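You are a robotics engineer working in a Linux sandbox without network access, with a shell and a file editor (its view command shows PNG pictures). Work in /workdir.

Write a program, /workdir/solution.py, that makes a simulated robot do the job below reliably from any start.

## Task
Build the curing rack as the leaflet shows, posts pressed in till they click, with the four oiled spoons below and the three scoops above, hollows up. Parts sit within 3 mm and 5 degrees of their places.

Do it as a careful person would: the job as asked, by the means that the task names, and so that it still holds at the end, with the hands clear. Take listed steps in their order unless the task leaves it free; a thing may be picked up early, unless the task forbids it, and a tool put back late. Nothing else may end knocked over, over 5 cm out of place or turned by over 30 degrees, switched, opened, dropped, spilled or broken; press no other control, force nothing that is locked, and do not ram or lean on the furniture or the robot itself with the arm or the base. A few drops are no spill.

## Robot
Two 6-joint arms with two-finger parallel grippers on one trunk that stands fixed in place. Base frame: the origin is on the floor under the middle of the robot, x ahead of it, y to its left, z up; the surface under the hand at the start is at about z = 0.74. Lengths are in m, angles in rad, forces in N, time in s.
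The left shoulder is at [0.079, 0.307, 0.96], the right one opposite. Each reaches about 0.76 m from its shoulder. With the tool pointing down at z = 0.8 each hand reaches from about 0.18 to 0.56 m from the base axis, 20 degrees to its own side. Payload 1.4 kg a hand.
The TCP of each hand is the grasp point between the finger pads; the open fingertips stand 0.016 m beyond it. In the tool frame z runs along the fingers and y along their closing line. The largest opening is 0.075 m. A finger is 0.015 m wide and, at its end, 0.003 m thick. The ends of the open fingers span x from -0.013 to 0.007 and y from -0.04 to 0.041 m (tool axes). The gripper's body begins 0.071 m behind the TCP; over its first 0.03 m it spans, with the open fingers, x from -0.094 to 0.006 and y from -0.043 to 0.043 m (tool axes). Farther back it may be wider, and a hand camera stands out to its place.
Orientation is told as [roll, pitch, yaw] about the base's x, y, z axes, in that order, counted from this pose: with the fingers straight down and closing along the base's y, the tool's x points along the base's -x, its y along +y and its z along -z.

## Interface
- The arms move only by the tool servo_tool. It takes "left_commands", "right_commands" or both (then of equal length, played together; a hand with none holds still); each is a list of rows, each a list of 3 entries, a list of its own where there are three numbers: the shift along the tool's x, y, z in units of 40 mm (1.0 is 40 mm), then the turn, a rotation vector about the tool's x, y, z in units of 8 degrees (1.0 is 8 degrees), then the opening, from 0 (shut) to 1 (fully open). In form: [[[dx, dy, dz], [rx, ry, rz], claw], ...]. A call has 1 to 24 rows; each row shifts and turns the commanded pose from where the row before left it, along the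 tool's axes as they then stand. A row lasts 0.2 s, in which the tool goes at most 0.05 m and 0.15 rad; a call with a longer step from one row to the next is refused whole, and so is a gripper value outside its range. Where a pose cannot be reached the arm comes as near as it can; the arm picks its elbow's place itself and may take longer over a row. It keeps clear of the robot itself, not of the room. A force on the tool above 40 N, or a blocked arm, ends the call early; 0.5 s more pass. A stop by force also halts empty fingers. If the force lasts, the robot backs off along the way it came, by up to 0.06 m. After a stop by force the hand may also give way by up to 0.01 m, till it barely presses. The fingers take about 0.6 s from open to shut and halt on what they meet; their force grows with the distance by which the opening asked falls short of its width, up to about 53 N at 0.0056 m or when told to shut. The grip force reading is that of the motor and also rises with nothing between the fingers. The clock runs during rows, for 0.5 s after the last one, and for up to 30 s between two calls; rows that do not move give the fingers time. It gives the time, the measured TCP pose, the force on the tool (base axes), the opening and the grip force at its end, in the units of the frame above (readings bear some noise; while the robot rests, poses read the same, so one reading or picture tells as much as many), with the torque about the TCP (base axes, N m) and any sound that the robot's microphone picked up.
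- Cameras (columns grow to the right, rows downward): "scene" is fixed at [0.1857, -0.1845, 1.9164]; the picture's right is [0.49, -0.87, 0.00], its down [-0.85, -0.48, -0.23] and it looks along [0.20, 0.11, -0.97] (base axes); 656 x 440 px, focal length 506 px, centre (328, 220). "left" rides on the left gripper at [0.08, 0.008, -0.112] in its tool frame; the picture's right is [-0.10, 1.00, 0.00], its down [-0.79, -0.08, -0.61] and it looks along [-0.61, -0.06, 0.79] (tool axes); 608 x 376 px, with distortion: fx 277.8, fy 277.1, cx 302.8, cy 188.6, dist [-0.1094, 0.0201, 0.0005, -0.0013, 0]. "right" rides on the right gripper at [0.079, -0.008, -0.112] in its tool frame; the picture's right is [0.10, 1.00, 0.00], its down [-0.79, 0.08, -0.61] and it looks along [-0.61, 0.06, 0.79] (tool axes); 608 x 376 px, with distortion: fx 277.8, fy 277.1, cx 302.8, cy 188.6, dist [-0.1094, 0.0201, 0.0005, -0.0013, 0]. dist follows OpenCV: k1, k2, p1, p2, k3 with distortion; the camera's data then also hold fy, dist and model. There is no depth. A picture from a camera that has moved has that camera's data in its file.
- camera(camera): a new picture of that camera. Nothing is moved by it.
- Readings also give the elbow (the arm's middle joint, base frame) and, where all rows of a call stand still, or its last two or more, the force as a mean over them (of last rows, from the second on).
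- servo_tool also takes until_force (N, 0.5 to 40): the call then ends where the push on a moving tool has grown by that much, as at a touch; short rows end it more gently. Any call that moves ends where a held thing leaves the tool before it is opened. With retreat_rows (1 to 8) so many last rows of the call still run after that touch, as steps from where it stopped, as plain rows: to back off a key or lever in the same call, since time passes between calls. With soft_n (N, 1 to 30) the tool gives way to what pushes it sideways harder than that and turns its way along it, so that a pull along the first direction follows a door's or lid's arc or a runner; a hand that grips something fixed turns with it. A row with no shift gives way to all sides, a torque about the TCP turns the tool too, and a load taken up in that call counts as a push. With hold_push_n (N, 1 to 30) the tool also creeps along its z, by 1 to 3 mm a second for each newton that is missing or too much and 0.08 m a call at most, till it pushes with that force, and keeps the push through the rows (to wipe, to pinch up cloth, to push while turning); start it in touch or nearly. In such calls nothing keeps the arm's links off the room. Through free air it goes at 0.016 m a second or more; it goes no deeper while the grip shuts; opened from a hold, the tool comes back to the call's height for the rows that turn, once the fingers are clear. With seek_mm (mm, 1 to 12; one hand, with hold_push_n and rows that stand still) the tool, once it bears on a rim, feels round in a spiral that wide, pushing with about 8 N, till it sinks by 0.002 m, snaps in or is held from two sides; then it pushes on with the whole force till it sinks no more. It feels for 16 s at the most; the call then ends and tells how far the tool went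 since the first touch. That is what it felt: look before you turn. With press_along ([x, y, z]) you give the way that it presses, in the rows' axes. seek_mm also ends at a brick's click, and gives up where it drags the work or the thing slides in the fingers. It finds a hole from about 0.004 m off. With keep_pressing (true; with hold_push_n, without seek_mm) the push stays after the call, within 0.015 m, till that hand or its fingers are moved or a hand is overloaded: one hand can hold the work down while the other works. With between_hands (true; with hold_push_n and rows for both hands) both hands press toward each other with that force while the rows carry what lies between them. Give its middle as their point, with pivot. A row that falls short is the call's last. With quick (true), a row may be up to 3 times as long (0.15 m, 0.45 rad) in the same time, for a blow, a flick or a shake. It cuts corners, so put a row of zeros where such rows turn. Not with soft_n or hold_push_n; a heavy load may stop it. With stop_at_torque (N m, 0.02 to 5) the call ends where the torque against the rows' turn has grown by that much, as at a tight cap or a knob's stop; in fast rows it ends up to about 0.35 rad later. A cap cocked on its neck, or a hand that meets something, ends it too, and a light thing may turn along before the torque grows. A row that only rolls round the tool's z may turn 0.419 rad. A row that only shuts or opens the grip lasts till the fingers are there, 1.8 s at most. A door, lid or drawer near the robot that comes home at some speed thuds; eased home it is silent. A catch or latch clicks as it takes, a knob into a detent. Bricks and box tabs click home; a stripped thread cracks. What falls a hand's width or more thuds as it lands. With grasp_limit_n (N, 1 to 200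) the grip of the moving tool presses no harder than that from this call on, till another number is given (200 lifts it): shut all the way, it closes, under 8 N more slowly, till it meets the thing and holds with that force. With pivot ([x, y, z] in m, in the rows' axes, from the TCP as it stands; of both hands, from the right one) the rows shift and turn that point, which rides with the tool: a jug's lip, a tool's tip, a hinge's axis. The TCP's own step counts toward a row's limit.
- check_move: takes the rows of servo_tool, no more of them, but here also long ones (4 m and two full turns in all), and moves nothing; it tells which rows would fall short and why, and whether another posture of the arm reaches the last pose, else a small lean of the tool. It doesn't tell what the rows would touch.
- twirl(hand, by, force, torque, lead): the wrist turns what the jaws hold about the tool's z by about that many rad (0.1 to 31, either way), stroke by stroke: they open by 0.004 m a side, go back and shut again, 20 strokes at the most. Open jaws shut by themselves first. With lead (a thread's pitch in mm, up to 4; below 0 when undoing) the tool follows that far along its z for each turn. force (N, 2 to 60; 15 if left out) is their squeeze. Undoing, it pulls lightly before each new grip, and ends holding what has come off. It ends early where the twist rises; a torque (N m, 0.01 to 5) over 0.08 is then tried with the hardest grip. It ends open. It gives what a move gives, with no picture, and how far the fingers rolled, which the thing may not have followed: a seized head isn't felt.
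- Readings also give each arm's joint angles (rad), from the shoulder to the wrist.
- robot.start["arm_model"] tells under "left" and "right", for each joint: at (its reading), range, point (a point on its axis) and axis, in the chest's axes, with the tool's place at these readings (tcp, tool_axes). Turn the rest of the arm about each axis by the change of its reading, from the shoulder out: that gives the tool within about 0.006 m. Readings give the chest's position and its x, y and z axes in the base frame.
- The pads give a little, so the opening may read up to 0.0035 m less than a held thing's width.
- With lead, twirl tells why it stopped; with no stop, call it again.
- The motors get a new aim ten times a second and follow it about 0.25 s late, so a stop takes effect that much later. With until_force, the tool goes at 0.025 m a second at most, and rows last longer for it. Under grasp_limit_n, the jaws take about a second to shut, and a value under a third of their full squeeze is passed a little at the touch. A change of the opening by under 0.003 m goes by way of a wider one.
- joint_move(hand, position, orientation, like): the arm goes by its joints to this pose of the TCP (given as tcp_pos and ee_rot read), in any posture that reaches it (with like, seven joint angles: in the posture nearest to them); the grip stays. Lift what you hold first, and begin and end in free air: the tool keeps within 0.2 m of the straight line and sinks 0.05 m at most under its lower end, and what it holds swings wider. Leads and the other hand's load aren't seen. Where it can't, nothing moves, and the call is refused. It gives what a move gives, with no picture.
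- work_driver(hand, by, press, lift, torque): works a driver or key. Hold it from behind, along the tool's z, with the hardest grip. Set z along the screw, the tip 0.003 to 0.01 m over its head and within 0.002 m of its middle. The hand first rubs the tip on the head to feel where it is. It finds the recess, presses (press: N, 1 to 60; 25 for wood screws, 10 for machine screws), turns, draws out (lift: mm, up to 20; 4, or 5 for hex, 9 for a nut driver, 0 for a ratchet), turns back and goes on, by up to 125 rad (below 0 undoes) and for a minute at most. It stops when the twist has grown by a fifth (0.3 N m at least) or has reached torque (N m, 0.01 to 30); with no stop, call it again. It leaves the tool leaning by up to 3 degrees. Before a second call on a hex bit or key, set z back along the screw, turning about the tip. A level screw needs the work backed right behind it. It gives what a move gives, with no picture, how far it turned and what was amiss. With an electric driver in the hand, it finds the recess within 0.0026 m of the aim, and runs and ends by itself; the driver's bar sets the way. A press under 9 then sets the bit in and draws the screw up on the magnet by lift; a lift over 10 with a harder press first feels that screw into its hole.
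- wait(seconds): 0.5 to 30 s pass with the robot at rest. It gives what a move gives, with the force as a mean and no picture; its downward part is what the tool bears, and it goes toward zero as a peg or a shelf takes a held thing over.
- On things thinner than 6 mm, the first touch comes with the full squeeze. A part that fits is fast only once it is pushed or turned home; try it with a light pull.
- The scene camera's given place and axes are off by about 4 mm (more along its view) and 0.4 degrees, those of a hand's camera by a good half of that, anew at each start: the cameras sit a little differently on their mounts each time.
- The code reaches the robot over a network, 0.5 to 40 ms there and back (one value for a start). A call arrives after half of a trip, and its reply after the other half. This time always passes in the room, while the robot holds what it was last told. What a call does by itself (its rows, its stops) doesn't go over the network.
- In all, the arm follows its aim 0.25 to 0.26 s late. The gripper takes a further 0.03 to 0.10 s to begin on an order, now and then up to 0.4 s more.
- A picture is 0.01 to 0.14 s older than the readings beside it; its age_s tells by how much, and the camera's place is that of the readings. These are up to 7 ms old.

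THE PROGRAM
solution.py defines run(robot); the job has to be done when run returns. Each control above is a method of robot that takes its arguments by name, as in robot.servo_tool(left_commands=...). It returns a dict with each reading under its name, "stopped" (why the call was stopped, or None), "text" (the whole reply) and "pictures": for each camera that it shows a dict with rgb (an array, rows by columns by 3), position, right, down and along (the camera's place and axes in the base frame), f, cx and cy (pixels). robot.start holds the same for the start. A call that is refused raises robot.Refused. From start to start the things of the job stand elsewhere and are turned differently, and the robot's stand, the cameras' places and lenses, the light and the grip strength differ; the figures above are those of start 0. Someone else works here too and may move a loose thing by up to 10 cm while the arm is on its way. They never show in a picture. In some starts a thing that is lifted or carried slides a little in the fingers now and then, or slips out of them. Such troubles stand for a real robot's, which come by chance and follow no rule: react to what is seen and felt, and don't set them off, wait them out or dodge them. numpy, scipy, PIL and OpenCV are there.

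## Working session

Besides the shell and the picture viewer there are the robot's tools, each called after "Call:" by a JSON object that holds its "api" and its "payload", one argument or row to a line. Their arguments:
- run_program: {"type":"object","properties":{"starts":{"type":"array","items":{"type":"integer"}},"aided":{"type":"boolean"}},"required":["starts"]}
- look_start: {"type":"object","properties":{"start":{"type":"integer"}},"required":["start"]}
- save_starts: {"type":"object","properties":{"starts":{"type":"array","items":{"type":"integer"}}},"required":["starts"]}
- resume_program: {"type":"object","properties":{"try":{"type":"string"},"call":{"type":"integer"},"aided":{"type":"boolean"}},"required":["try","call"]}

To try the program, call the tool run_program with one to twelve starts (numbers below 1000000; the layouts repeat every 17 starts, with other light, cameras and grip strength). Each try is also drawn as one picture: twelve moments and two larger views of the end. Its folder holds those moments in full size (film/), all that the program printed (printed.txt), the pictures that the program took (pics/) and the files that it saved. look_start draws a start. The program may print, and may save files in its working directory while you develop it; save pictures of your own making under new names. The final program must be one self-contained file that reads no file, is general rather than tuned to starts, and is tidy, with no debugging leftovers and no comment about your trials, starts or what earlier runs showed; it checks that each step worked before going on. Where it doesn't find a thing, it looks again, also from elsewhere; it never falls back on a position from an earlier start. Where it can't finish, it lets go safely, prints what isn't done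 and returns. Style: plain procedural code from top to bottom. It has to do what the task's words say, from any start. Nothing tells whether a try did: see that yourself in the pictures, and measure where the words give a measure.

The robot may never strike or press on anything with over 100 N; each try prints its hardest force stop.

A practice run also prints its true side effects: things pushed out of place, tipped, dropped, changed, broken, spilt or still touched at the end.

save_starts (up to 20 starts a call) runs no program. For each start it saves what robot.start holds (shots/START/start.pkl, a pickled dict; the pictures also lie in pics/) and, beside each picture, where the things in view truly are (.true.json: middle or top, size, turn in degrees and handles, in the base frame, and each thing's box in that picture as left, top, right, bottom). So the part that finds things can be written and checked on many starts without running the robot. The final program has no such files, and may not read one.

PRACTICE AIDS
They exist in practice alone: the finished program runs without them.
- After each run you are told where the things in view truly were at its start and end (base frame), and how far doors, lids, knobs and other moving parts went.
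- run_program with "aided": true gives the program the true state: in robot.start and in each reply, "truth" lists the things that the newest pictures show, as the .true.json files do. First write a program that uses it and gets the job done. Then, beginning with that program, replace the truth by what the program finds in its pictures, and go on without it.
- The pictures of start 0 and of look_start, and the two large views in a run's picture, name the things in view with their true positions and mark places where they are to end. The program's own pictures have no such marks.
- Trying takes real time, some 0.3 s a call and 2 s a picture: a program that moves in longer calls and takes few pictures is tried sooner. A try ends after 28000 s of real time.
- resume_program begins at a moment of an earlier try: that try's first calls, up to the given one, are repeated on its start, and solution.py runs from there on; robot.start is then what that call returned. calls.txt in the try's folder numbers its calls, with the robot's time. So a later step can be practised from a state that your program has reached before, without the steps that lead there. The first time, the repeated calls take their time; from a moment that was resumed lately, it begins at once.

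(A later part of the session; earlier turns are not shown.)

```bash
cd /workdir; cat dev/tr.py dev/mv.py dev/lk.py dev/jd.py dev/ov.py dev/dv.py dev/ed.py; ls runs/016_start79 | head -30
```

```text
import sys,re
from dv import *
run,a,b=sys.argv[1],int(sys.argv[2]),int(sys.argv[3]); names=sys.argv[4:]
T={}
if names:
  for i,(n,kw,r) in enumerate(readlog(run)):
    if i>b: break
    if i>=a: T[i]=' '.join(f"<{t['centre'][0]*1000:.0f} {t['centre'][1]*1000:.0f} {t['centre'][2]*1000-740:.0f} y{t['yaw']:.0f} t{t['tilt']}>" for nm in names for t in r.get('truth',[]) if t['name']==nm)
last=None
for l in open(f'/workdir/runs/{run}/trace.txt'):
    m=re.match(r'\[(\d+) (\d+)s\] (.*)',l)
    if m and a<=int(m[1])<=b:
        s=re.sub(r'\s+',' ',m[3]).replace('[ ','[').replace(' ]',']').replace('-0. ','0 ').replace('. ',' ').replace('-0.]','0]').replace('.]',']').replace('[0 0 0 0 0 0]','0')
        t=T.get(int(m[1]),''); print(m[1],s[:170],t if t!=last else ''); last=t
# prints the moments at which things (of the given names) truly moved
import sys
from dv import *
run=sys.argv[1]; a,b=int(sys.argv[2]),int(sys.argv[3]); names=sys.argv[4:]
known=[]
for i,(n,kw,r) in enumerate(readlog(run)):
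    if i>b: break
    for t in r.get('truth',[]):
        if names and t['name'] not in names: continue
        k=(t['name'],np.array(t['centre'])*1000-[0,0,740],t['yaw'],t['tilt'])
        if not any(q[0]==k[0] and length(q[1]-k[1])<2.5 and abs((q[2]-k[2]+180)%360-180)<4 for q in known):
            known.append(k)
            if i>=a: print(i,n,k[0],k[1].round(),'y',k[2],'t',k[3])
import sys,cv2; from mont import mont
run=sys.argv[1]; ns=sys.argv[2:]
ims=[cv2.imread(f'../runs/{run}/lk/{n}.jpg') for n in ns]
mont(ims,2 if len(ns)<5 else 3,'../v/a.png',ns,1 if len(ns)<5 else .66)
from dv import *
run,hand,a,b=sys.argv[1],sys.argv[2],int(sys.argv[3]),int(sys.argv[4])
for i,(n,kw,r) in enumerate(readlog(run)):
    if n=='start': base=new_state(types.SimpleNamespace(start=unpack(r)))['tools'][hand]['base']; C=read_pose(r,hand)
    if n!='servo_tool': continue
    for d,w,c in kw.get(hand+'_commands',[]): C=C@motion(np.r_[np.array(d)*40,np.array(w)*8*DEG])
    M=read_pose(r,hand)
    if r['stopped'] or 'out of reach' in r['text']: C=M
    if a<=i<=b:
        q=joint_angles(base,M)[0]; qc=joint_angles(base,C)[0]
        print(i,'q',(q/DEG).round(1),'cmd-q',((qc-q)/DEG).round(2),'dp',(C-M)[:3,3].round(1),'F',r[hand+'_wrist_force'])
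    if i>b: break
import sys,re,os
F=os.environ.get('F')
for run in sys.argv[1:]:
    out=[]
    for l in open(f'/workdir/runs/{run}/trace.txt'):
        m=re.match(r'\[(\d+) (\d+)s\] (.*)',l)
        if not m: continue
        n,t,s=m.groups(); s=s.strip(); w=s.split()
        if w[0]=='PLAN': out.append(f"| {n} "+(s if w[1]=='NONE' else ''.join(x[:3] for x in s[5:s.index('[')].split())+(':l' if ' left ' in s else ':r')+re.search(r'tilt (\d+)',s)[1]+('s'+re.search(r'skew (\d+)',s)[1]+'b'*(float(re.search(r' w (\S+)',s)[1])>45)).replace('s0','',1 if 'skew 0' in s and 'w 25.0' in s or 'skew 0' in s and float(re.search(r' w (\S+)',s)[1])<45 else 0)))
        elif w[0] in('pick','line_up','engage','lay','thread','plug') and w[1]=='False': out.append('!'+w[0])
        elif w[0]=='travel' and 'False' in s: out.append('!travel')
        elif w[0]=='straighten': out.append('STRAIGHTEN')
        elif w[0]=='put': out.append('!put' if w[1]=='False' else 'T'*('table' in s)+re.sub(r'\s+',' ',s[s.index('off')+4:]).replace('[ ','[').replace(' fast','F').replace('. ',' '))
        elif w[0]=='feel' and F: out.append('f'+w[1])
        elif w[0]=='FORGET': out.append(f'FORGET@{n}:'+w[1])
        elif w[0]=='IDENTIFY': out.append('ID'+w[1]+s[s.index('->'):].replace("'",''))
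        elif w[0]=='STOPPED': out.append(f'STOP@{n}')
        elif w[0]=='HEARD': out.append(w[1].strip("[]',")[:5])
        elif w[0]=='set_aside': out.append('ASIDE')
        elif w[0]=='SURVEY': out.append(s)
        elif w[0]=='STEP': out.append(f'({t}s)' if 'True' in s else 'FAILED')
    print('==',run,' '.join(out))
import os; os.environ['OMP_NUM_THREADS']='1'; os.environ['OPENBLAS_NUM_THREADS']='1'
import pickle,numpy as np,cv2,time,types,sys
import sol; from sol import *
from mont import mont
np.set_printoptions(precision=2,suppress=True,linewidth=200)
NAMES={'drip board':'board','oiled spoon':'spoon','oiled scoop':'scoop','rack post':'post'}
def true_pose(t):
    k=NAMES.get(t['name'],t['name']); c=np.array(t['centre'])*1000
    return k,shift(c[0],c[1],c[2]-740)@turn(2,t['yaw']*DEG)@shift(0,0,-t['size'][2]*500)
def draw(state,view,things=None,scale=2,fits=()):
    im=cv2.resize(view['rgb'].clip(0,255).astype('u1')[:,:,::-1],None,fx=scale,fy=scale,interpolation=cv2.INTER_CUBIC)
    sc=stage(state,view); cam=view['pose'] if 'pose' in view and things=='fixed' else world_pose(state['tools'][view['hand']]['camera'])
    for i,(t,_) in enumerate(sc):
        e=outline(sc,i,view,cam,200)
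        if e is None: continue
        pl,w=edge_peaks(view,e,3); s=(w*np.exp(-.5*(pl/.8)**2)).max(1)
        for p,k in zip(e['pixels'],s):
            cv2.circle(im,tuple(int(x) for x in np.round(((p+.5)*scale-.5)*8)),6,(255,80,0) if k>.4 else (0,0,255),-1,cv2.LINE_AA,3)
    return im
def old(name):
    L=pickle.load(open(f'/workdir/runs/{name}/log.pkl','rb')); C=[l for l in L if l['tag']=='cal']
    st=dict(C[0]['read']); f={h:[l for l in C if l['cam']==h][0] for h in SIDE}
    st['pictures']={h:f[h]['pic'] for h in SIDE}
    for h in SIDE:
        for k in('_tcp_pos','_ee_rot'): st[h+k]=f[h]['read'][h+k]
    T={}
    for l in L:
        for t in l['truth']: T[(t['name'],tuple(t['centre']))]=t
    return L,C,new_state(types.SimpleNamespace(start=st)),list(T.values())
import json,glob
def readlog(run):
    f=open(f'/workdir/runs/{run}/log.pkl','rb')
    while True:
        try: n,kw,r=pickle.load(f)
        except Exception: return
        yield n,kw,r
def unpack(r):
    for p in r.get('pictures',{}).values():
        if p['rgb'].ndim<3: p['rgb']=cv2.imdecode(p['rgb'],1)
    return r
def truth_of(run):
    T={}
    for f in glob.glob(f"/workdir/shots/{int(run.split('start')[1])%17}/pics/*.true.json"):
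        for t in json.load(open(f))['things']: T[(t['name'],tuple(t['centre']))]=t
    return list(T.values())
def survey_views(run,n=16):
    V=[]
    for name,kw,r in readlog(run):
        unpack(r)
        if name=='start': state=new_state(types.SimpleNamespace(start=r))
        elif name=='camera':
            V.append(new_view(state,kw['camera'],r['pictures'][kw['camera']]))
            if len(V)==n: break
        else: take_readings(state,r)
    return state,V
def centre(t): s=SHAPES[t['kind']]; return apply(world_pose(t),((s['low']+s['high'])/2)[None])[0]
def yaw_of(P): return np.arctan2(P[1,0],P[0,0])/DEG
def tilt_of(P): return np.arccos(np.clip(P[2,2],-1,1))/DEG
def compare(state,T):
    b=[t for t in T if t['name']=='drip board'][0]; B=true_pose(b)[1]; E=state['board']['pose']
    if B[1,0]>0: B=B@turn(2,np.pi)
    A=shift(*B[:3,3]-E[:3,3]); out=[]; pairs=[]
    for t in T:
        k,P=true_pose(t); c=np.array(t['centre'])*1000-[0,0,740]; cand=things_of(state,k)
        if not cand: out.append('MISSING '+k); continue
        m=min(cand,key=lambda x:length(apply(A,centre(x)[None])[0]-c))
        if length(apply(A,centre(m)[None])[0]-c)>25: out.append('MISSING '+k)
        else: pairs.append((k,t,m,c))
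    a=np.array([centre(m)[:2] for _,_,m,_ in pairs]); c=np.array([c[:2] for *_,c in pairs]); am,cm=a.mean(0),c.mean(0); th=np.angle(((c-cm)@[1,1j]*np.conj((a-am)@[1,1j])).sum())
    A=shift(*cm)@turn(2,th)@shift(*-am); errs=[]
    for k,t,m,c in pairs:
        e=apply(A,centre(m)[None])[0]-c; P=A@world_pose(m); per=360 if k in('spoon','scoop') else 180; dy=(yaw_of(P)-t['yaw']+per/2)%per-per/2 if k not in('spacer','post') else 0; dt=tilt_of(P)-t['tilt']; errs.append(length(e))
        if length(e)>2.5 or abs(dy)>2 or abs(dt)>5: out.append(f"{k}{e.round(1)} dyaw {dy:.1f} tilt {tilt_of(P):.0f}/{t['tilt']}")
    return f'rms {np.sqrt(np.mean(np.square(errs))):.1f} gauge {cm-am} {th/DEG:.2f} '+'; '.join(out)
def topdown(state,V,z=16):
    P=map_points(z); acc=np.zeros(MAP_SHAPE+(3,)); W=np.zeros(MAP_SHAPE)
    for v in V:
        _,w=look_up(state,v,labels_of(state,v),P); cam=world_pose(recall(state,v)); w=w**2
        acc+=w[...,None]*sample(v['rgb'],project(v,apply(inverse(cam),P)))*np.array([95,110,100])/plain_colour(v['table']); W+=w
    im=(acc/(W[...,None]+1e-30)).clip(0,255).astype('u1')[:,:,::-1].copy()
    if 'heights' in state:
        H=cv2.resize(state['heights'],MAP_SHAPE[::-1],interpolation=cv2.INTER_NEAREST); col=cv2.applyColorMap((H*.9).clip(0,255).astype('u1'),cv2.COLORMAP_JET); im[H>0]=im[H>0]//2+col[H>0]//2
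        cv2.drawContours(im,cv2.findContours(cv2.resize((state['table']>0).astype('u1'),MAP_SHAPE[::-1]),0,1)[0],-1,(255,255,0))
    for t in state['things']:
        if t['slot'] is not None: cv2.drawContours(im,cv2.findContours(footprint(t['kind'],world_pose(t),MAP_CORNER,MAP_SHAPE),1,1)[0],-1,(255,0,255))
    return im[::-1,::-1].copy()
_P={}
def pics(run):
    if run not in _P: _P[run]={i:r['pictures'][kw['camera']] for i,(n,kw,r) in enumerate(readlog(run)) if n=='camera'}
    return _P[run]
def rgb_of(run,n):
    p=pics(run)[n]; return cv2.imdecode(p['rgb'],1) if p['rgb'].ndim<3 else p['rgb']
def lookstate(run,n):
    state,hand,focus=pickle.load(open(f'/workdir/runs/{run}/lk/{n}.pkl','rb')); pic=dict(pics(run)[n],rgb=rgb_of(run,n))
    state['robot']=types.SimpleNamespace(camera=lambda camera:dict(pictures={camera:pic})); return state,hand,focus
def zoom(rgb,x,y,w,h,s,gamma=1):
    im=cv2.resize(np.ascontiguousarray(rgb[max(0,y-h//2):y+h//2,max(0,x-w//2):x+w//2,::-1]).astype('u1'),None,fx=s,fy=s,interpolation=cv2.INTER_CUBIC); return (255*(im/255.)**gamma).astype('u1')
def sub(p,a,b):
    p='/workdir/src/'+p; s=open(p).read(); assert s.count(a)>=1,(p,a); open(p,'w').write(s.replace(a,b))
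def between(p,a,b,new):
    p='/workdir/src/'+p; s=open(p).read(); i=s.index(a); j=s.index(b,i) if b else len(s); open(p,'w').write(s[:i]+new+s[j:])
calls.txt
ck132.pkl
ck163.pkl
ck200.pkl
ck244.pkl
ck302.pkl
ck345.pkl
ck36.pkl
ck379.pkl
ck407.pkl
ck438.pkl
ck470.pkl
ck500.pkl
ck529.pkl
ck561.pkl
ck610.pkl
ck651.pkl
ck667.pkl
ck684.pkl
ck688.pkl
ck725.pkl
ck754.pkl
ck793.pkl
ck87.pkl
film
film.png
lk
log.pkl
pics
printed.txt
```

```bash
cd /workdir/dev; python ov.py 016_start79; python tr.py 016_start79 455 482; python mv.py 016_start79 440 600 'oiled spoon' 'drip board'
```

```text
== 016_start79 SURVEY missing [] | 36 pos:r50 snap [0.3 0.3]F | 87 pos:r40 snap [0.3 0.3]F | 132 pos:r20 snap [0.7 0.8]F | 163 pos:r10 snap [0.5 0.6]F (337s) | 200 spobowcom:l30 [0.2 0.1]F (408s) | 244 spohancom:r20 [0.5 0.3]F (494s) | 302 spo:l20 [0.8 1.2] | 345 spo:l20 [0.4 0.3] | 379 spo:l29 [0.3 0.6] | 407 spo:l10 [0.8 0.2] (707s) | 438 spa:l10 [0 0.]F | 470 spa:l25 [0.3 0.4]F | 500 spa:r45 [0.2 0.1]F | 529 spa:r0 [0.8 0.3]F (906s) | 561 scobowcom:l30 [1 0.3]F (982s) | 610 scohancom:r20 [0.8 0.2]F (1046s) | 651 sco:l46s5 !pick | 667 sco:l35s6 !pick | 684 sco:l55s12 !pick | 688 sco:l27s21 [1.5 0.6] | 725 sco:l32 [0.4 0.9] | 754 sco:l10 [3.1 0.8] | 793 sco:l30 [0.2 1.4] (1355s)
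457  settle [-0.7 0.7 9.5] -> [0.9 -0.3 0.6] [0.1 0.8 -0.3] n 6 e1.04 
458  look left tool [0.1 -0.3 0.6 0.1 0 -0.1] spacer 0 board [0 0.1 0 0 0 0] 
458  line_up True 
463  lower [0.6 -0.4 15] -> [-0.5 0 0.7] [0.2 0.9 -0.4] F [-0.2 0.3 2.5] 
464  look left tool [0 -0.2 -0.4 0.1 -0.2 0] spacer 0 board 0 
464  feel 53.9 of 64 [0 -0.1 53.9 -0.6 0.6 -0.5] 
464  engage True 
465  slide [505.6 180.6 59.5] err [-0.4 -0.5 1] [0.3 0 0.5] F [-0.4 -0.6 2.1] 
466  look left tool [0.4 0 -0.5 0.1 -0.1 0] spacer 0 board [-0.1 0 0 0 0 0] 
466  feel 1.0 of 64 [0.3 -0.8 1 -0.2 0.2 -0.6] 
466  thread True 
467  claw 32.6 -> 32.9 
468  slide [505.9 179.5 62.9] err [2.2 -1 -0.9] [-0.4 -0.1 0.1] F [-6.5 3.2 0.4] 
469  slide [505.9 179.5 101] err [1 -0.8 -5] [0.1 0 0.1] F [0.8 -0.5 -2.6] 
470  look left tool [0.1 -0.5 0.9 0.1 0 0] spacer 0 board [0 0.1 0 0 0 0.1] 
470  put True spacer board [-122 39 40] off [0 0] fast 
470  leans [-0.6 -0.2] 0 
470 PLAN spacer [-122 -39 40] left at [352.8 47.4 18.3] tilt 25 pinch [0 0 14] w 30.0 cost 3.2 skew 0 roll -0 
472  travel left [352.7 47.3 55.8] True err [1 -0.1 0.5] 
473  look left tool [-0.6 0.2 -0.4 -0.1 -0.1 0.1] spacer [0.1 0 0 0 0 0] 
474  slide [352.8 47.3 50.8] err [0.6 1.3 0.5] [0.1 0.1 0.4] F [-1.9 1.8 3.1] 
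475  slide [352.8 47.4 18.3] err [0.8 0.1 0.8] [0.1 0.2 0.3] F [-1 0.2 5.6] 
476  look left tool [0 -0.3 0 0.1 0 0] spacer [0 0 0 0 0 -0.1] 
476  settle [0.8 0.4 0.8] -> [0.8 0.4 0.8] [0.3 -0.1 -0.2] n 0 e2.13 
477  claw 0 -> 22.9 
478  slide [354 47 21.5] err [1.5 -0.6 -1.6] [-0.2 0.1 -0.2] F [-0.4 0.4 -2.3] 
479  slide [354 47 73.2] err [1.2 -0.6 -2.8] [-0.1 0.1 -0.1] F [0.8 -1.5 -3.8] 
480  look left tool [-0.8 -0.4 0.7 0.1 -0.1 0.2] spacer 0 
480  pick True 
482  travel left [427.6 176.9 137.1] True err [0.1 0 1.2] 
475 servo_tool oiled spoon [442.  18.  64.] y -12.0 t 47
477 servo_tool oiled spoon [432. -16.  48.] y -53.0 t 35
479 servo_tool oiled spoon [437. -17.  48.] y -56.0 t 5
552 servo_tool oiled spoon [433. -19.  50.] y -51.0 t 37
554 servo_tool oiled spoon [440. -19.  57.] y -53.0 t 23
555 servo_tool oiled spoon [450. -15.  51.] y -67.0 t 12
556 servo_tool oiled spoon [450. -14.  48.] y -68.0 t 3
```

```bash
cd /workdir/dev; python lk.py 016_start79 470 473 476 480; python tr.py 016_start79 430 480 'oiled spoon' | grep '<' | cut -c1-30,100-400 | tail -12
```

```text
430  slide [452.8 133 49.2] er3 26 38 y0 t0> <463 76 38 y0 t0> <463 -24 38 y1 t2>
465  slide [505.6 180.6 59.5] 63 26 38 y0 t0> <463 76 38 y0 t0> <463 -24 38 y1 t1>
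474  slide [352.8 47.3 50.8] e63 25 40 y-1 t4> <463 76 38 y0 t0> <463 -24 38 y1 t1>
475  slide [352.8 47.4 18.3] e 18 64 y-12 t47> <463 76 38 y0 t0> <463 -24 38 y1 t1>
477  claw 0 -> 22.9 <463 126 3
478  slide [354 47 21.5] err [433 -16 49 y-54 t33> <463 76 38 y0 t0> <463 -24 38 y1 t0>
479  slide [354 47 73.2] err [437 -17 48 y-56 t5> <463 76 38 y0 t0> <463 -24 38 y1 t0>
```

View /workdir/v/a.png

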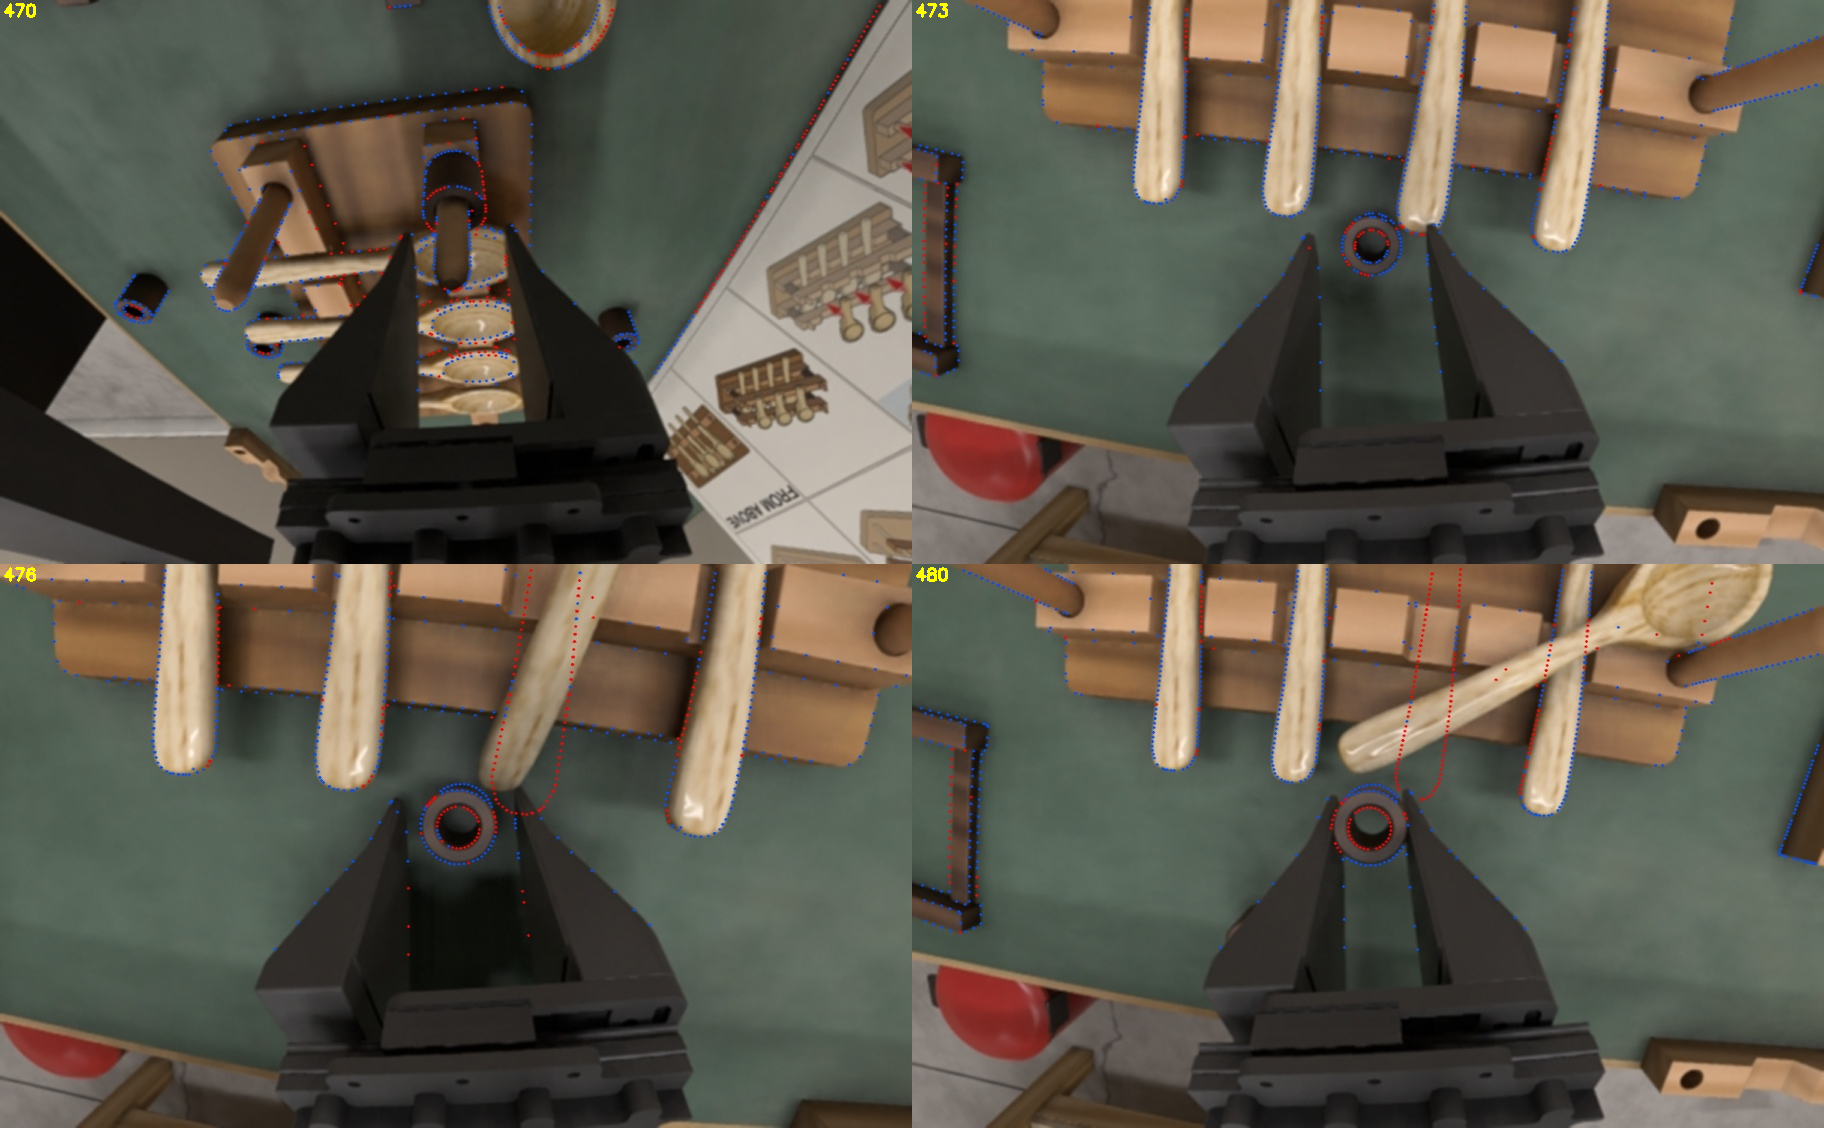

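```bash
cd /workdir/dev; python ov.py 016_start83; python tr.py 016_start83 708 830 | cut -c1-210
```

```text
== 016_start83 SURVEY missing [] | 36 pos:l30 snap [1.2 1.3]F | 118 pos:l30 snap [0.7 0.8]F | 154 pos:r20 snap [0.2 0.3]F | 189 pos:r10 snap [0.4 0.4]F (379s) | 232 spobowcom:l20 [0.4 0.3]F (441s) | 268 spohancom:r20 [0.6 0.1]F (504s) | 307 spo:l6 T[2.6 4.2] | 333 spo:l10 [0.1 1.5] | 372 spo:l20 [0.5 0.5] | 403 spo:l20 [0.2 0.7] | 430 spo:l10 [0.3 0.3] (750s) | 466 spa:l0 [1 0.]F | 493 spa:l0 [0.6 0.2]F | 519 spa:l20 [0.9 0.4]F | 545 spa:l0 [1.2 0.3]F (929s) STRAIGHTEN | 602 scobowcom:r45 [1 0.2]F (1033s) STRAIGHTEN | 667 scohancom:l20 [0.5 0.1]F (1138s) | 707 sco:l35s9b STOP@717 FORGET@717:scoop !pick FORGET@720:scoop ID3-> [] | 726 sco:l44 !pick | 734 sco:l35s1b T[1.9 0 ] | 757 sco:l22s15b T[3 0.] | 791 sco:r30 !travel !travel !pick | 792 sco:l18s20 !travel !pick | 793 sco:r26s1b !travel !travel !pick | 795 sco:r14s8 !travel !travel !pick | 796 sco:r3s0b !travel !travel !pick | 796 sco:r5s3b !travel STOP@798 !travel !pick | 798 sco:r4s3b !travel !travel !pick | 800 sco:r18s1b !travel STOP@802 !travel !pick | 802 sco:r24s1b !travel !travel !pick | 802 sco:r21s3b !travel !travel !pick | 802 sco:r1s1b !travel STOP@804 !travel !pick FAILED !travel
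709  travel left [490.8 506.2 66.8] True err [0.7 0.5 -1.5] 
710  look left tool [0 0.3 -0.8 -0.1 0 0] scoop [0.5 -0.3 0 0.2 0 0.1] 
711  slide [490.2 504.2 62.3] err [-3.7 -2.1 -2.1] [1 0.5 -0.4] F [9.9 7.5 -1.9] 
712  slide [487.6 492.8 26.9] err [0.8 -1.2 0.9] [0.6 -0.1 0.1] F [7.9 7.1 -0.2] 
713  look left tool [1.1 -0.7 0 0.1 0.2 -0.2] scoop [-0.2 0.3 -0.1 0.4 0.1 0.1] 
714  settle [-0.4 -1.4 0.9] -> [-0.6 -1.1 0.8] [-0.7 0.7 -0.2] n 1 e1.02 
715  claw 0 -> 7.4 
716  slide [492.5 490.2 35.3] err [1.5 -0.4 -0.6] [-0.4 -0.3 0.5] F [8.2 5.7 -1.7] 
717  STOPPED stopped in row 4 (left hand): the held thing left the tool; the commanded pose is now the measured one 
717  slide [492.5 490.2 66.6] err [1.1 -0.5 -21] [-0.5 -0.4 0.6] F [0 -0.4 2.6] 
717  FORGET scoop [482.1 520.7 22.4] 
717  pick False 
719  travel left [470 490 190] True err [1 1.1 -0.9] 
720  FORGET scoop rest [498.5 502.5 0.5] 
720  look left tool [-0.2 0.5 0.2 -0.1 -0.1 -0.1] 
722  travel left [470 420 190] True err [0 1 -0.2] 
723  look left tool [-0.2 0.3 0.4 -0.1 0 -0.2] 
725  travel left [380 560 190] True err [0.5 0.1 -0.6] 
726  look left tool [0 -0.4 0.3 0.1 0 0] 
726 IDENTIFY 3 ['scoop', 'scoop rest'] -> [] 
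726 PLAN scoop [66 9.5 80] left at [599.7 650.2 16.5] tilt 44 pinch [-35 0 6] w 25.9 cost 18.9 skew 0 roll 0 
728  travel left [599.7 650.2 50.9] True err [1 3.1 0.5] 
729  look left tool 0 scoop 0 
730  slide [599.7 650.2 45.9] err [-4.1 -2.3 -8.6] [-0.4 0.7 0.1] F [3.1 1.6 -3.4] 
731  slide [599.7 650.2 16.5] err [1.4 1.7 8.1] [0.1 -0.4 -0.4] F [-11.9 -5.5 3.1] 
732  look left tool 0 scoop 0 
733  slide [601.1 651.9 27.6] err [1.4 1.3 1] [0.1 -0.5 -0.2] F [3.3 1.9 -3.5] 
734  slide [601.1 651.9 65.7] err [4.9 4.1 3.4] [0.3 -1.2 -0.6] F [6 3.9 -3.3] 
734  pick False 
734 PLAN scoop [66 9.5 80] left at [566.7 602.4 23.8] tilt 35 pinch [30 0 17] w 59.9 cost 24.0 skew 1 roll 0 
736  travel left [566.6 602.3 50.9] True err [3.9 2.4 6.7] 
737  look left tool [-1.5 -0.9 -0.4 0.1 -0.2 0] scoop [-0.1 -0.2 0 0 0.1 -0.1] 
738  slide [566.4 602.4 45.8] err [-2.4 -2.2 0.3] [0.6 0.3 0] F [1.3 1.6 2.1] 
739  slide [566.4 602.5 23.8] err [1 -0.4 -0.6] [0.3 0 0.1] F [-5.5 -3.3 2.3] 
740  look left tool [0.2 0.3 -0.3 0 0.1 -0.1] scoop [0 0.2 0.1 0 0 -0.1] 
740  settle [0.5 -0.2 -0.6] -> [0.5 -0.2 -0.6] [-0.3 0 -0.2] n 0 e1.02 
741  claw 0 -> 49.6 
742  slide [567.9 602.4 26.5] err [2.5 0.8 -0.5] [-0.1 -0.4 0.2] F [-9.1 -5.9 -0.1] 
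743  slide [567.9 602.4 57.7] err [2.3 -0.7 -6.1] [0 -0.3 0.3] F [3.4 3.4 -4.5] 
744  look left tool [1.4 0.2 0.4 0 0.2 -0.1] scoop 0 
744  pick True 
748  travel left [327.2 -84.2 36.8] True err [0.2 -1.4 1.9] 
749  look left tool [-0.1 -0.5 0.1 0.1 0 -0.2] scoop 0 board [0.2 0.1 0.1 0 0 0.1] 
750  settle [0.2 -2.1 11.8] -> [-1.4 0.5 -1.1] [0.1 0.2 -0.2] n 1 e1.80 
751  look left tool [-0.2 0 -0.2 0 0 0] scoop 0 board 0 
751  line_up True 
752  lower [-1.4 0.4 3.1] -> [0 1.4 0] [0 0.2 -0.1] F [-2.1 3.7 4.1] 
753  look left tool [-0.6 -1 0.3 0.2 -0.2 -0.1] scoop 0 board [0 -0.1 0 0 0 0] 
753  feel -0.2 of 0 [-1 -1.7 -0.2 -0.2 0 -0.1] 
753  lay True 
754  claw 60.1 -> 59.4 
755  slide [327.3 -82.5 25.6] err [0.3 0.2 -2.5] [-0.1 -0.1 -0.1] F [1.8 -3.7 -0.5] 
756  slide [327.3 -82.5 63.7] err [1.9 -0.9 -3] [0.2 -0.6 -0.3] F [-0.4 -0.8 -3.5] 
757  look left tool [1.4 -0.9 0.4 0.2 0.2 0] scoop 0 board [-0.1 0 0.1 0 0 0] 
757  put True scoop table [355 -69.8 0] off [1.9 0]  
757 PLAN scoop [66 9.5 80] left at [453.5 529.5 27.5] tilt 22 pinch [30 0 17] w 57.8 cost 9.2 skew 15 roll -14 
759  travel left [456.4 540.2 69.9] True err [0 -0.6 -0.7] 
760  look left tool [0.2 1 -0.1 -0.2 0 -0.1] scoop [0.4 -0.4 -0.5 0 -0.2 0] 
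761  slide [455.6 538.6 65.1] err [-4.1 -2.5 -4] [1 0.5 -0.2] F [9.7 7.8 -1.4] 
762  slide [453 529.2 27.5] err [-0.5 -0.8 0.7] [0.1 -0.2 0.5] F [8.7 7.4 -3.5] 
763  look left tool [1.7 -0.8 0.9 0.3 0.2 -0.3] scoop [0.1 0 0 0 0 0] 
766  settle [-2.3 -1.1 -0.5] -> [-0.1 -0.2 0.3] [0 -0.4 -0.4] n 3 e1.02 
767  claw 0 -> 11.8 
768  slide [455.8 528.4 33.2] err [1.5 -1 0.2] [0.1 0 0.2] F [-9.2 -5 0.5] 
769  slide [455.8 528.4 64.4] err [0.6 -1.1 -6.1] [0.2 0 0.1] F [0.5 0.5 -4.1] 
771  look left tool [-0.5 0.7 0.2 -0.1 -0.1 0.1] scoop 0 
771  pick True 
774  travel left [300.7 -9.9 39] True err [3.9 -4.6 5.7] 
775  look left tool [-0.9 -1.1 -0.6 0.2 -0.2 0] scoop 0 board [0.1 0 -0.2 0 0 0] 
780  settle [4 -6.1 16.2] -> [2 0.2 2.1] [0.1 -1.6 -0.6] n 5 e2.43 
781  look left tool [-3 0.3 0 -0.2 -0.4 -0.1] scoop 0 board [0 0 -0.2 0 0 0] 
783  settle [3.3 -1.2 4.5] -> [1.6 -0.6 1.6] [0.4 -0.8 -0.9] n 2 e2.43 
784  look left tool [-0.1 1.2 0.2 -0.2 0 -0.1] scoop 0 board [0.2 -0.2 0 0 0 0] 
784  line_up True 
785  lower [2.3 0.3 5.9] -> [0.2 1.3 1.4] [1 -0.7 -0.8] F [1.8 -2.4 15] 
786  look left tool [-3.7 0.2 0.2 -0.2 -0.6 0] scoop 0 board 0 
786  feel -1.3 of 0 [-2.4 -1.8 -1.3 0.2 1.3 -1] 
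786  lay True 
787  claw 22.2 -> 22.3 
788  TEXT left hand out of reach, approached as far as the arm can: row 3 (row 3: the arm would meet the robot's body; short by 0.005 m and 0.017 rad) 
788  slide [286.7 -8.1 40.6] err [-0.2 6.3 -22.2] [0.5 2.2 -0.7] F [2.3 -2 -0.5] 
789  slide [286.4 -1.7 21.4] err [-1.2 1.3 -2.6] [0.1 0.4 0] F [2.3 -3.4 -1.8] 
790  TEXT left hand out of reach, approached as far as the arm can: row 1 (row 1: the arm would meet the robot's body; short by 0.003 m and 0.0 rad) 
790  slide [286.4 -1.7 134.7] err [-1.2 1.4 -115.9] [0.1 0.4 0] F [1.4 -3.8 -1.8] 
791  look left tool [-0.6 0.5 0.2 -0.2 -0.1 -0.1] scoop 0 board 0 
791  put True scoop table [304.8 20.1 0] off [3 0]  
791 PLAN scoop [66 9.5 80] right at [303 34.9 17.6] tilt 30 pinch [-18 0 6] w 25.0 cost 19.1 skew 0 roll 0 
792  TEXT left hand out of reach, approached as far as the arm can: row 1 (row 1: the arm would meet the robot's body; short by 0.012 m and 0.0 rad) 
792  travel left [220 430 280] False err [65.8 -430.1 -260.8] 
792  travel right [303 34.9 50] False err [-84.1 -464.9 229.7] 
792  pick False 
792 PLAN scoop [66 9.5 80] left at [303.5 46.7 17.1] tilt 18 pinch [-22 0 7] w 31.9 cost 14.6 skew 20 roll 2 
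793  TEXT left hand out of reach, approached as far as the arm can: row 1 (row 1: the arm would meet the robot's body; short by 0.012 m and 0.0 rad) 
793  travel left [302.7 47.3 50] False err [-15.2 -43.6 -30] 
793  pick False 
793 PLAN scoop [66 9.5 80] right at [301.7 -6.7 22.4] tilt 26 pinch [30 0 17] w 59.7 cost 6.5 skew 1 roll 1 
794  TEXT left hand out of reach, approached as far as the arm can: row 1 (row 1: the arm would meet the robot's body; short by 0.011 m and 0.0 rad) 
794  travel left [220 430 280] False err [67.5 -426.3 -260] 
795  TEXT right hand out of reach, approached as far as the arm can: row 14 (row 14: the arm would meet the other arm; short by 0.014 m and 0.017 rad) 
795  travel right [301.1 -7 50] False err [13.2 0.3 189.6] 
795  pick False 
795 PLAN scoop [66 9.5 80] right at [301.6 34.4 18.4] tilt 14 pinch [-13 0 8.5] w 21.6 cost 23.0 skew 8 roll -8 
795  travel left [220 430 280] False err [67.4 -426.3 -260] 
796  TEXT right hand out of reach, approached as far as the arm can: row 2 (row 2: the arm would meet the other arm; short by 0.006 m and 0.087 rad) 
796  travel right [297.1 33.5 49.7] False err [18.2 -38.4 190.1] 
796  pick False 
796 PLAN scoop [66 9.5 80] right at [303.2 -6.3 22.5] tilt 3 pinch [30 0 17] w 54.4 cost 23.0 skew 0 roll 0 
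796  travel left [220 430 280] False err [67.4 -426.3 -260.1] 
796  travel right [303.5 -6.3 50] False err [11.9 1.4 189.7] 
796  pick False 
796 PLAN scoop [66 9.5 80] right at [303.1 -6.9 22.9] tilt 5 pinch [30 0 17] w 54.4 cost 23.2 skew 3 roll 3 
796  travel left [220 430 280] False err [67.4 -426.3 -260.1] 
798  STOPPED stopped in row 9 (right hand): the force on the tool passed its limit at 54 N (the readings are from after the stop) (hand on the other arm); the commanded pose  
798  travel right [304.5 -6.7 50] False err [22.1 33.3 99.1] 
798  pick False 
798 PLAN scoop [66 9.5 80] right at [302 -6.6 22.7] tilt 4 pinch [30 0 17] w 56.2 cost 23.2 skew 3 roll -3 
798  travel left [220 430 280] False err [67.3 -425.6 -260.3] 
800  TEXT right hand out of reach, approached as far as the arm can: row 6 (row 6: the arm would meet the other arm; short by 0.015 m and 0.035 rad) 
800  travel right [300.7 -7.3 50] False err [11.5 18.9 118.9] 
800  pick False 
800 PLAN scoop [66 9.5 80] right at [303.1 -8.4 22.8] tilt 18 pinch [30 0 17] w 53.9 cost 23.3 skew 1 roll 1 
800  travel left [220 430 280] False err [67.8 -425.4 -259.7] 
802  STOPPED stopped in row 7 (right hand): the force on the tool passed its limit at 64 N (the readings are from after the stop) (hand on the other arm); the commanded pose  
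802  travel right [303.5 -8.5 50] False err [-1.7 4 105.5] 
802  pick False 
802 PLAN scoop [66 9.5 80] right at [302.5 -8.8 22.6] tilt 24 pinch [30 0 17] w 55.0 cost 23.4 skew 1 roll 1 
802  travel left [220 430 280] False err [67.4 -424.8 -260.5] 
802  travel right [303 -9.4 50] False err [-1.2 4.9 105.5] 
802  pick False 
802 PLAN scoop [66 9.5 80] right at [302.3 -8.5 22.9] tilt 21 pinch [30 0 17] w 60.9 cost 23.3 skew 3 roll 3 
802  travel left [220 430 280] False err [67.4 -424.8 -260.5] 
802  travel right [302.8 -9.9 50] False err [-0.9 5.4 105.5] 
802  pick False 
802 PLAN scoop [66 9.5 80] right at [303.7 -8.2 22.6] tilt 1 pinch [30 0 17] w 55.8 cost 23.3 skew 1 roll -1 
802  travel left [220 430 280] False err [67.4 -424.8 -260.5] 
804  STOPPED stopped in row 12 (right hand): the force on the tool passed its limit at 45 N (the readings are from after the stop) (hand on the other arm); the commanded pose 
804  travel right [304.2 -7.8 50] False err [12.2 -8.6 24.8] 
804  pick False 
804 STEP scoop False 
804  travel left [220 430 280] False err [67.7 -424.8 -258.6] 
806  travel right [220 -430 280] True err [-2.7 1 0.4] 
```

```bash
cd /workdir/dev; python lk.py 016_start83 710 713 720 740 744 763 771 786 791; python mv.py 016_start83 700 800 'oiled scoop' 'scoop rest'; grep -h "robot's body" ../runs/*/trace.txt | wc -l; grep -l "robot's body" ../runs/*/trace.txt
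```

```text
715 servo_tool oiled scoop [469. 535.  19.] y -66.0 t 89
715 servo_tool oiled scoop [502. 411.  24.] y 8.0 t 0
717 servo_tool oiled scoop [454. 555.  15.] y -85.0 t 46
741 servo_tool oiled scoop [608. 622.  10.] y -136.0 t 0
742 servo_tool oiled scoop [610. 623.  13.] y -136.0 t 0
743 servo_tool oiled scoop [609. 623.  36.] y -136.0 t 0
745 servo_tool oiled scoop [677. 375. 320.] y -143.0 t 23
746 servo_tool oiled scoop [369. -93.  70.] y -165.0 t 5
747 servo_tool oiled scoop [367. -84.  45.] y -165.0 t 2
748 servo_tool oiled scoop [367. -81.  26.] y -164.0 t 0
750 servo_tool oiled scoop [365. -78.  13.] y -164.0 t 0
752 servo_tool oiled scoop [366. -78.  10.] y -164.0 t 0
767 servo_tool oiled scoop [448. 563.  16.] y -62.0 t 65
767 servo_tool oiled scoop [497. 415.  24.] y 17.0 t 0
768 servo_tool oiled scoop [450. 563.  18.] y -62.0 t 65
769 servo_tool oiled scoop [449. 561.  42.] y -62.0 t 65
772 servo_tool oiled scoop [440.  66. 137.] y -74.0 t 24
773 servo_tool oiled scoop [314.  -1.  86.] y -77.0 t 32
774 servo_tool oiled scoop [307.  22.  27.] y -76.0 t 25
776 servo_tool oiled scoop [310.  22.  23.] y -75.0 t 21
779 servo_tool oiled scoop [309.  25.  21.] y -76.0 t 18
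780 servo_tool oiled scoop [307.  30.  19.] y -76.0 t 18
785 servo_tool oiled scoop [305.  32.  15.] y -77.0 t 14
787 servo_tool oiled scoop [301.  35.  10.] y -76.0 t 0
793 servo_tool oiled scoop [301.  40.  10.] y -75.0 t 0
16
../runs/010_start60/trace.txt
../runs/016_start77/trace.txt
../runs/016_start83/trace.txt
```

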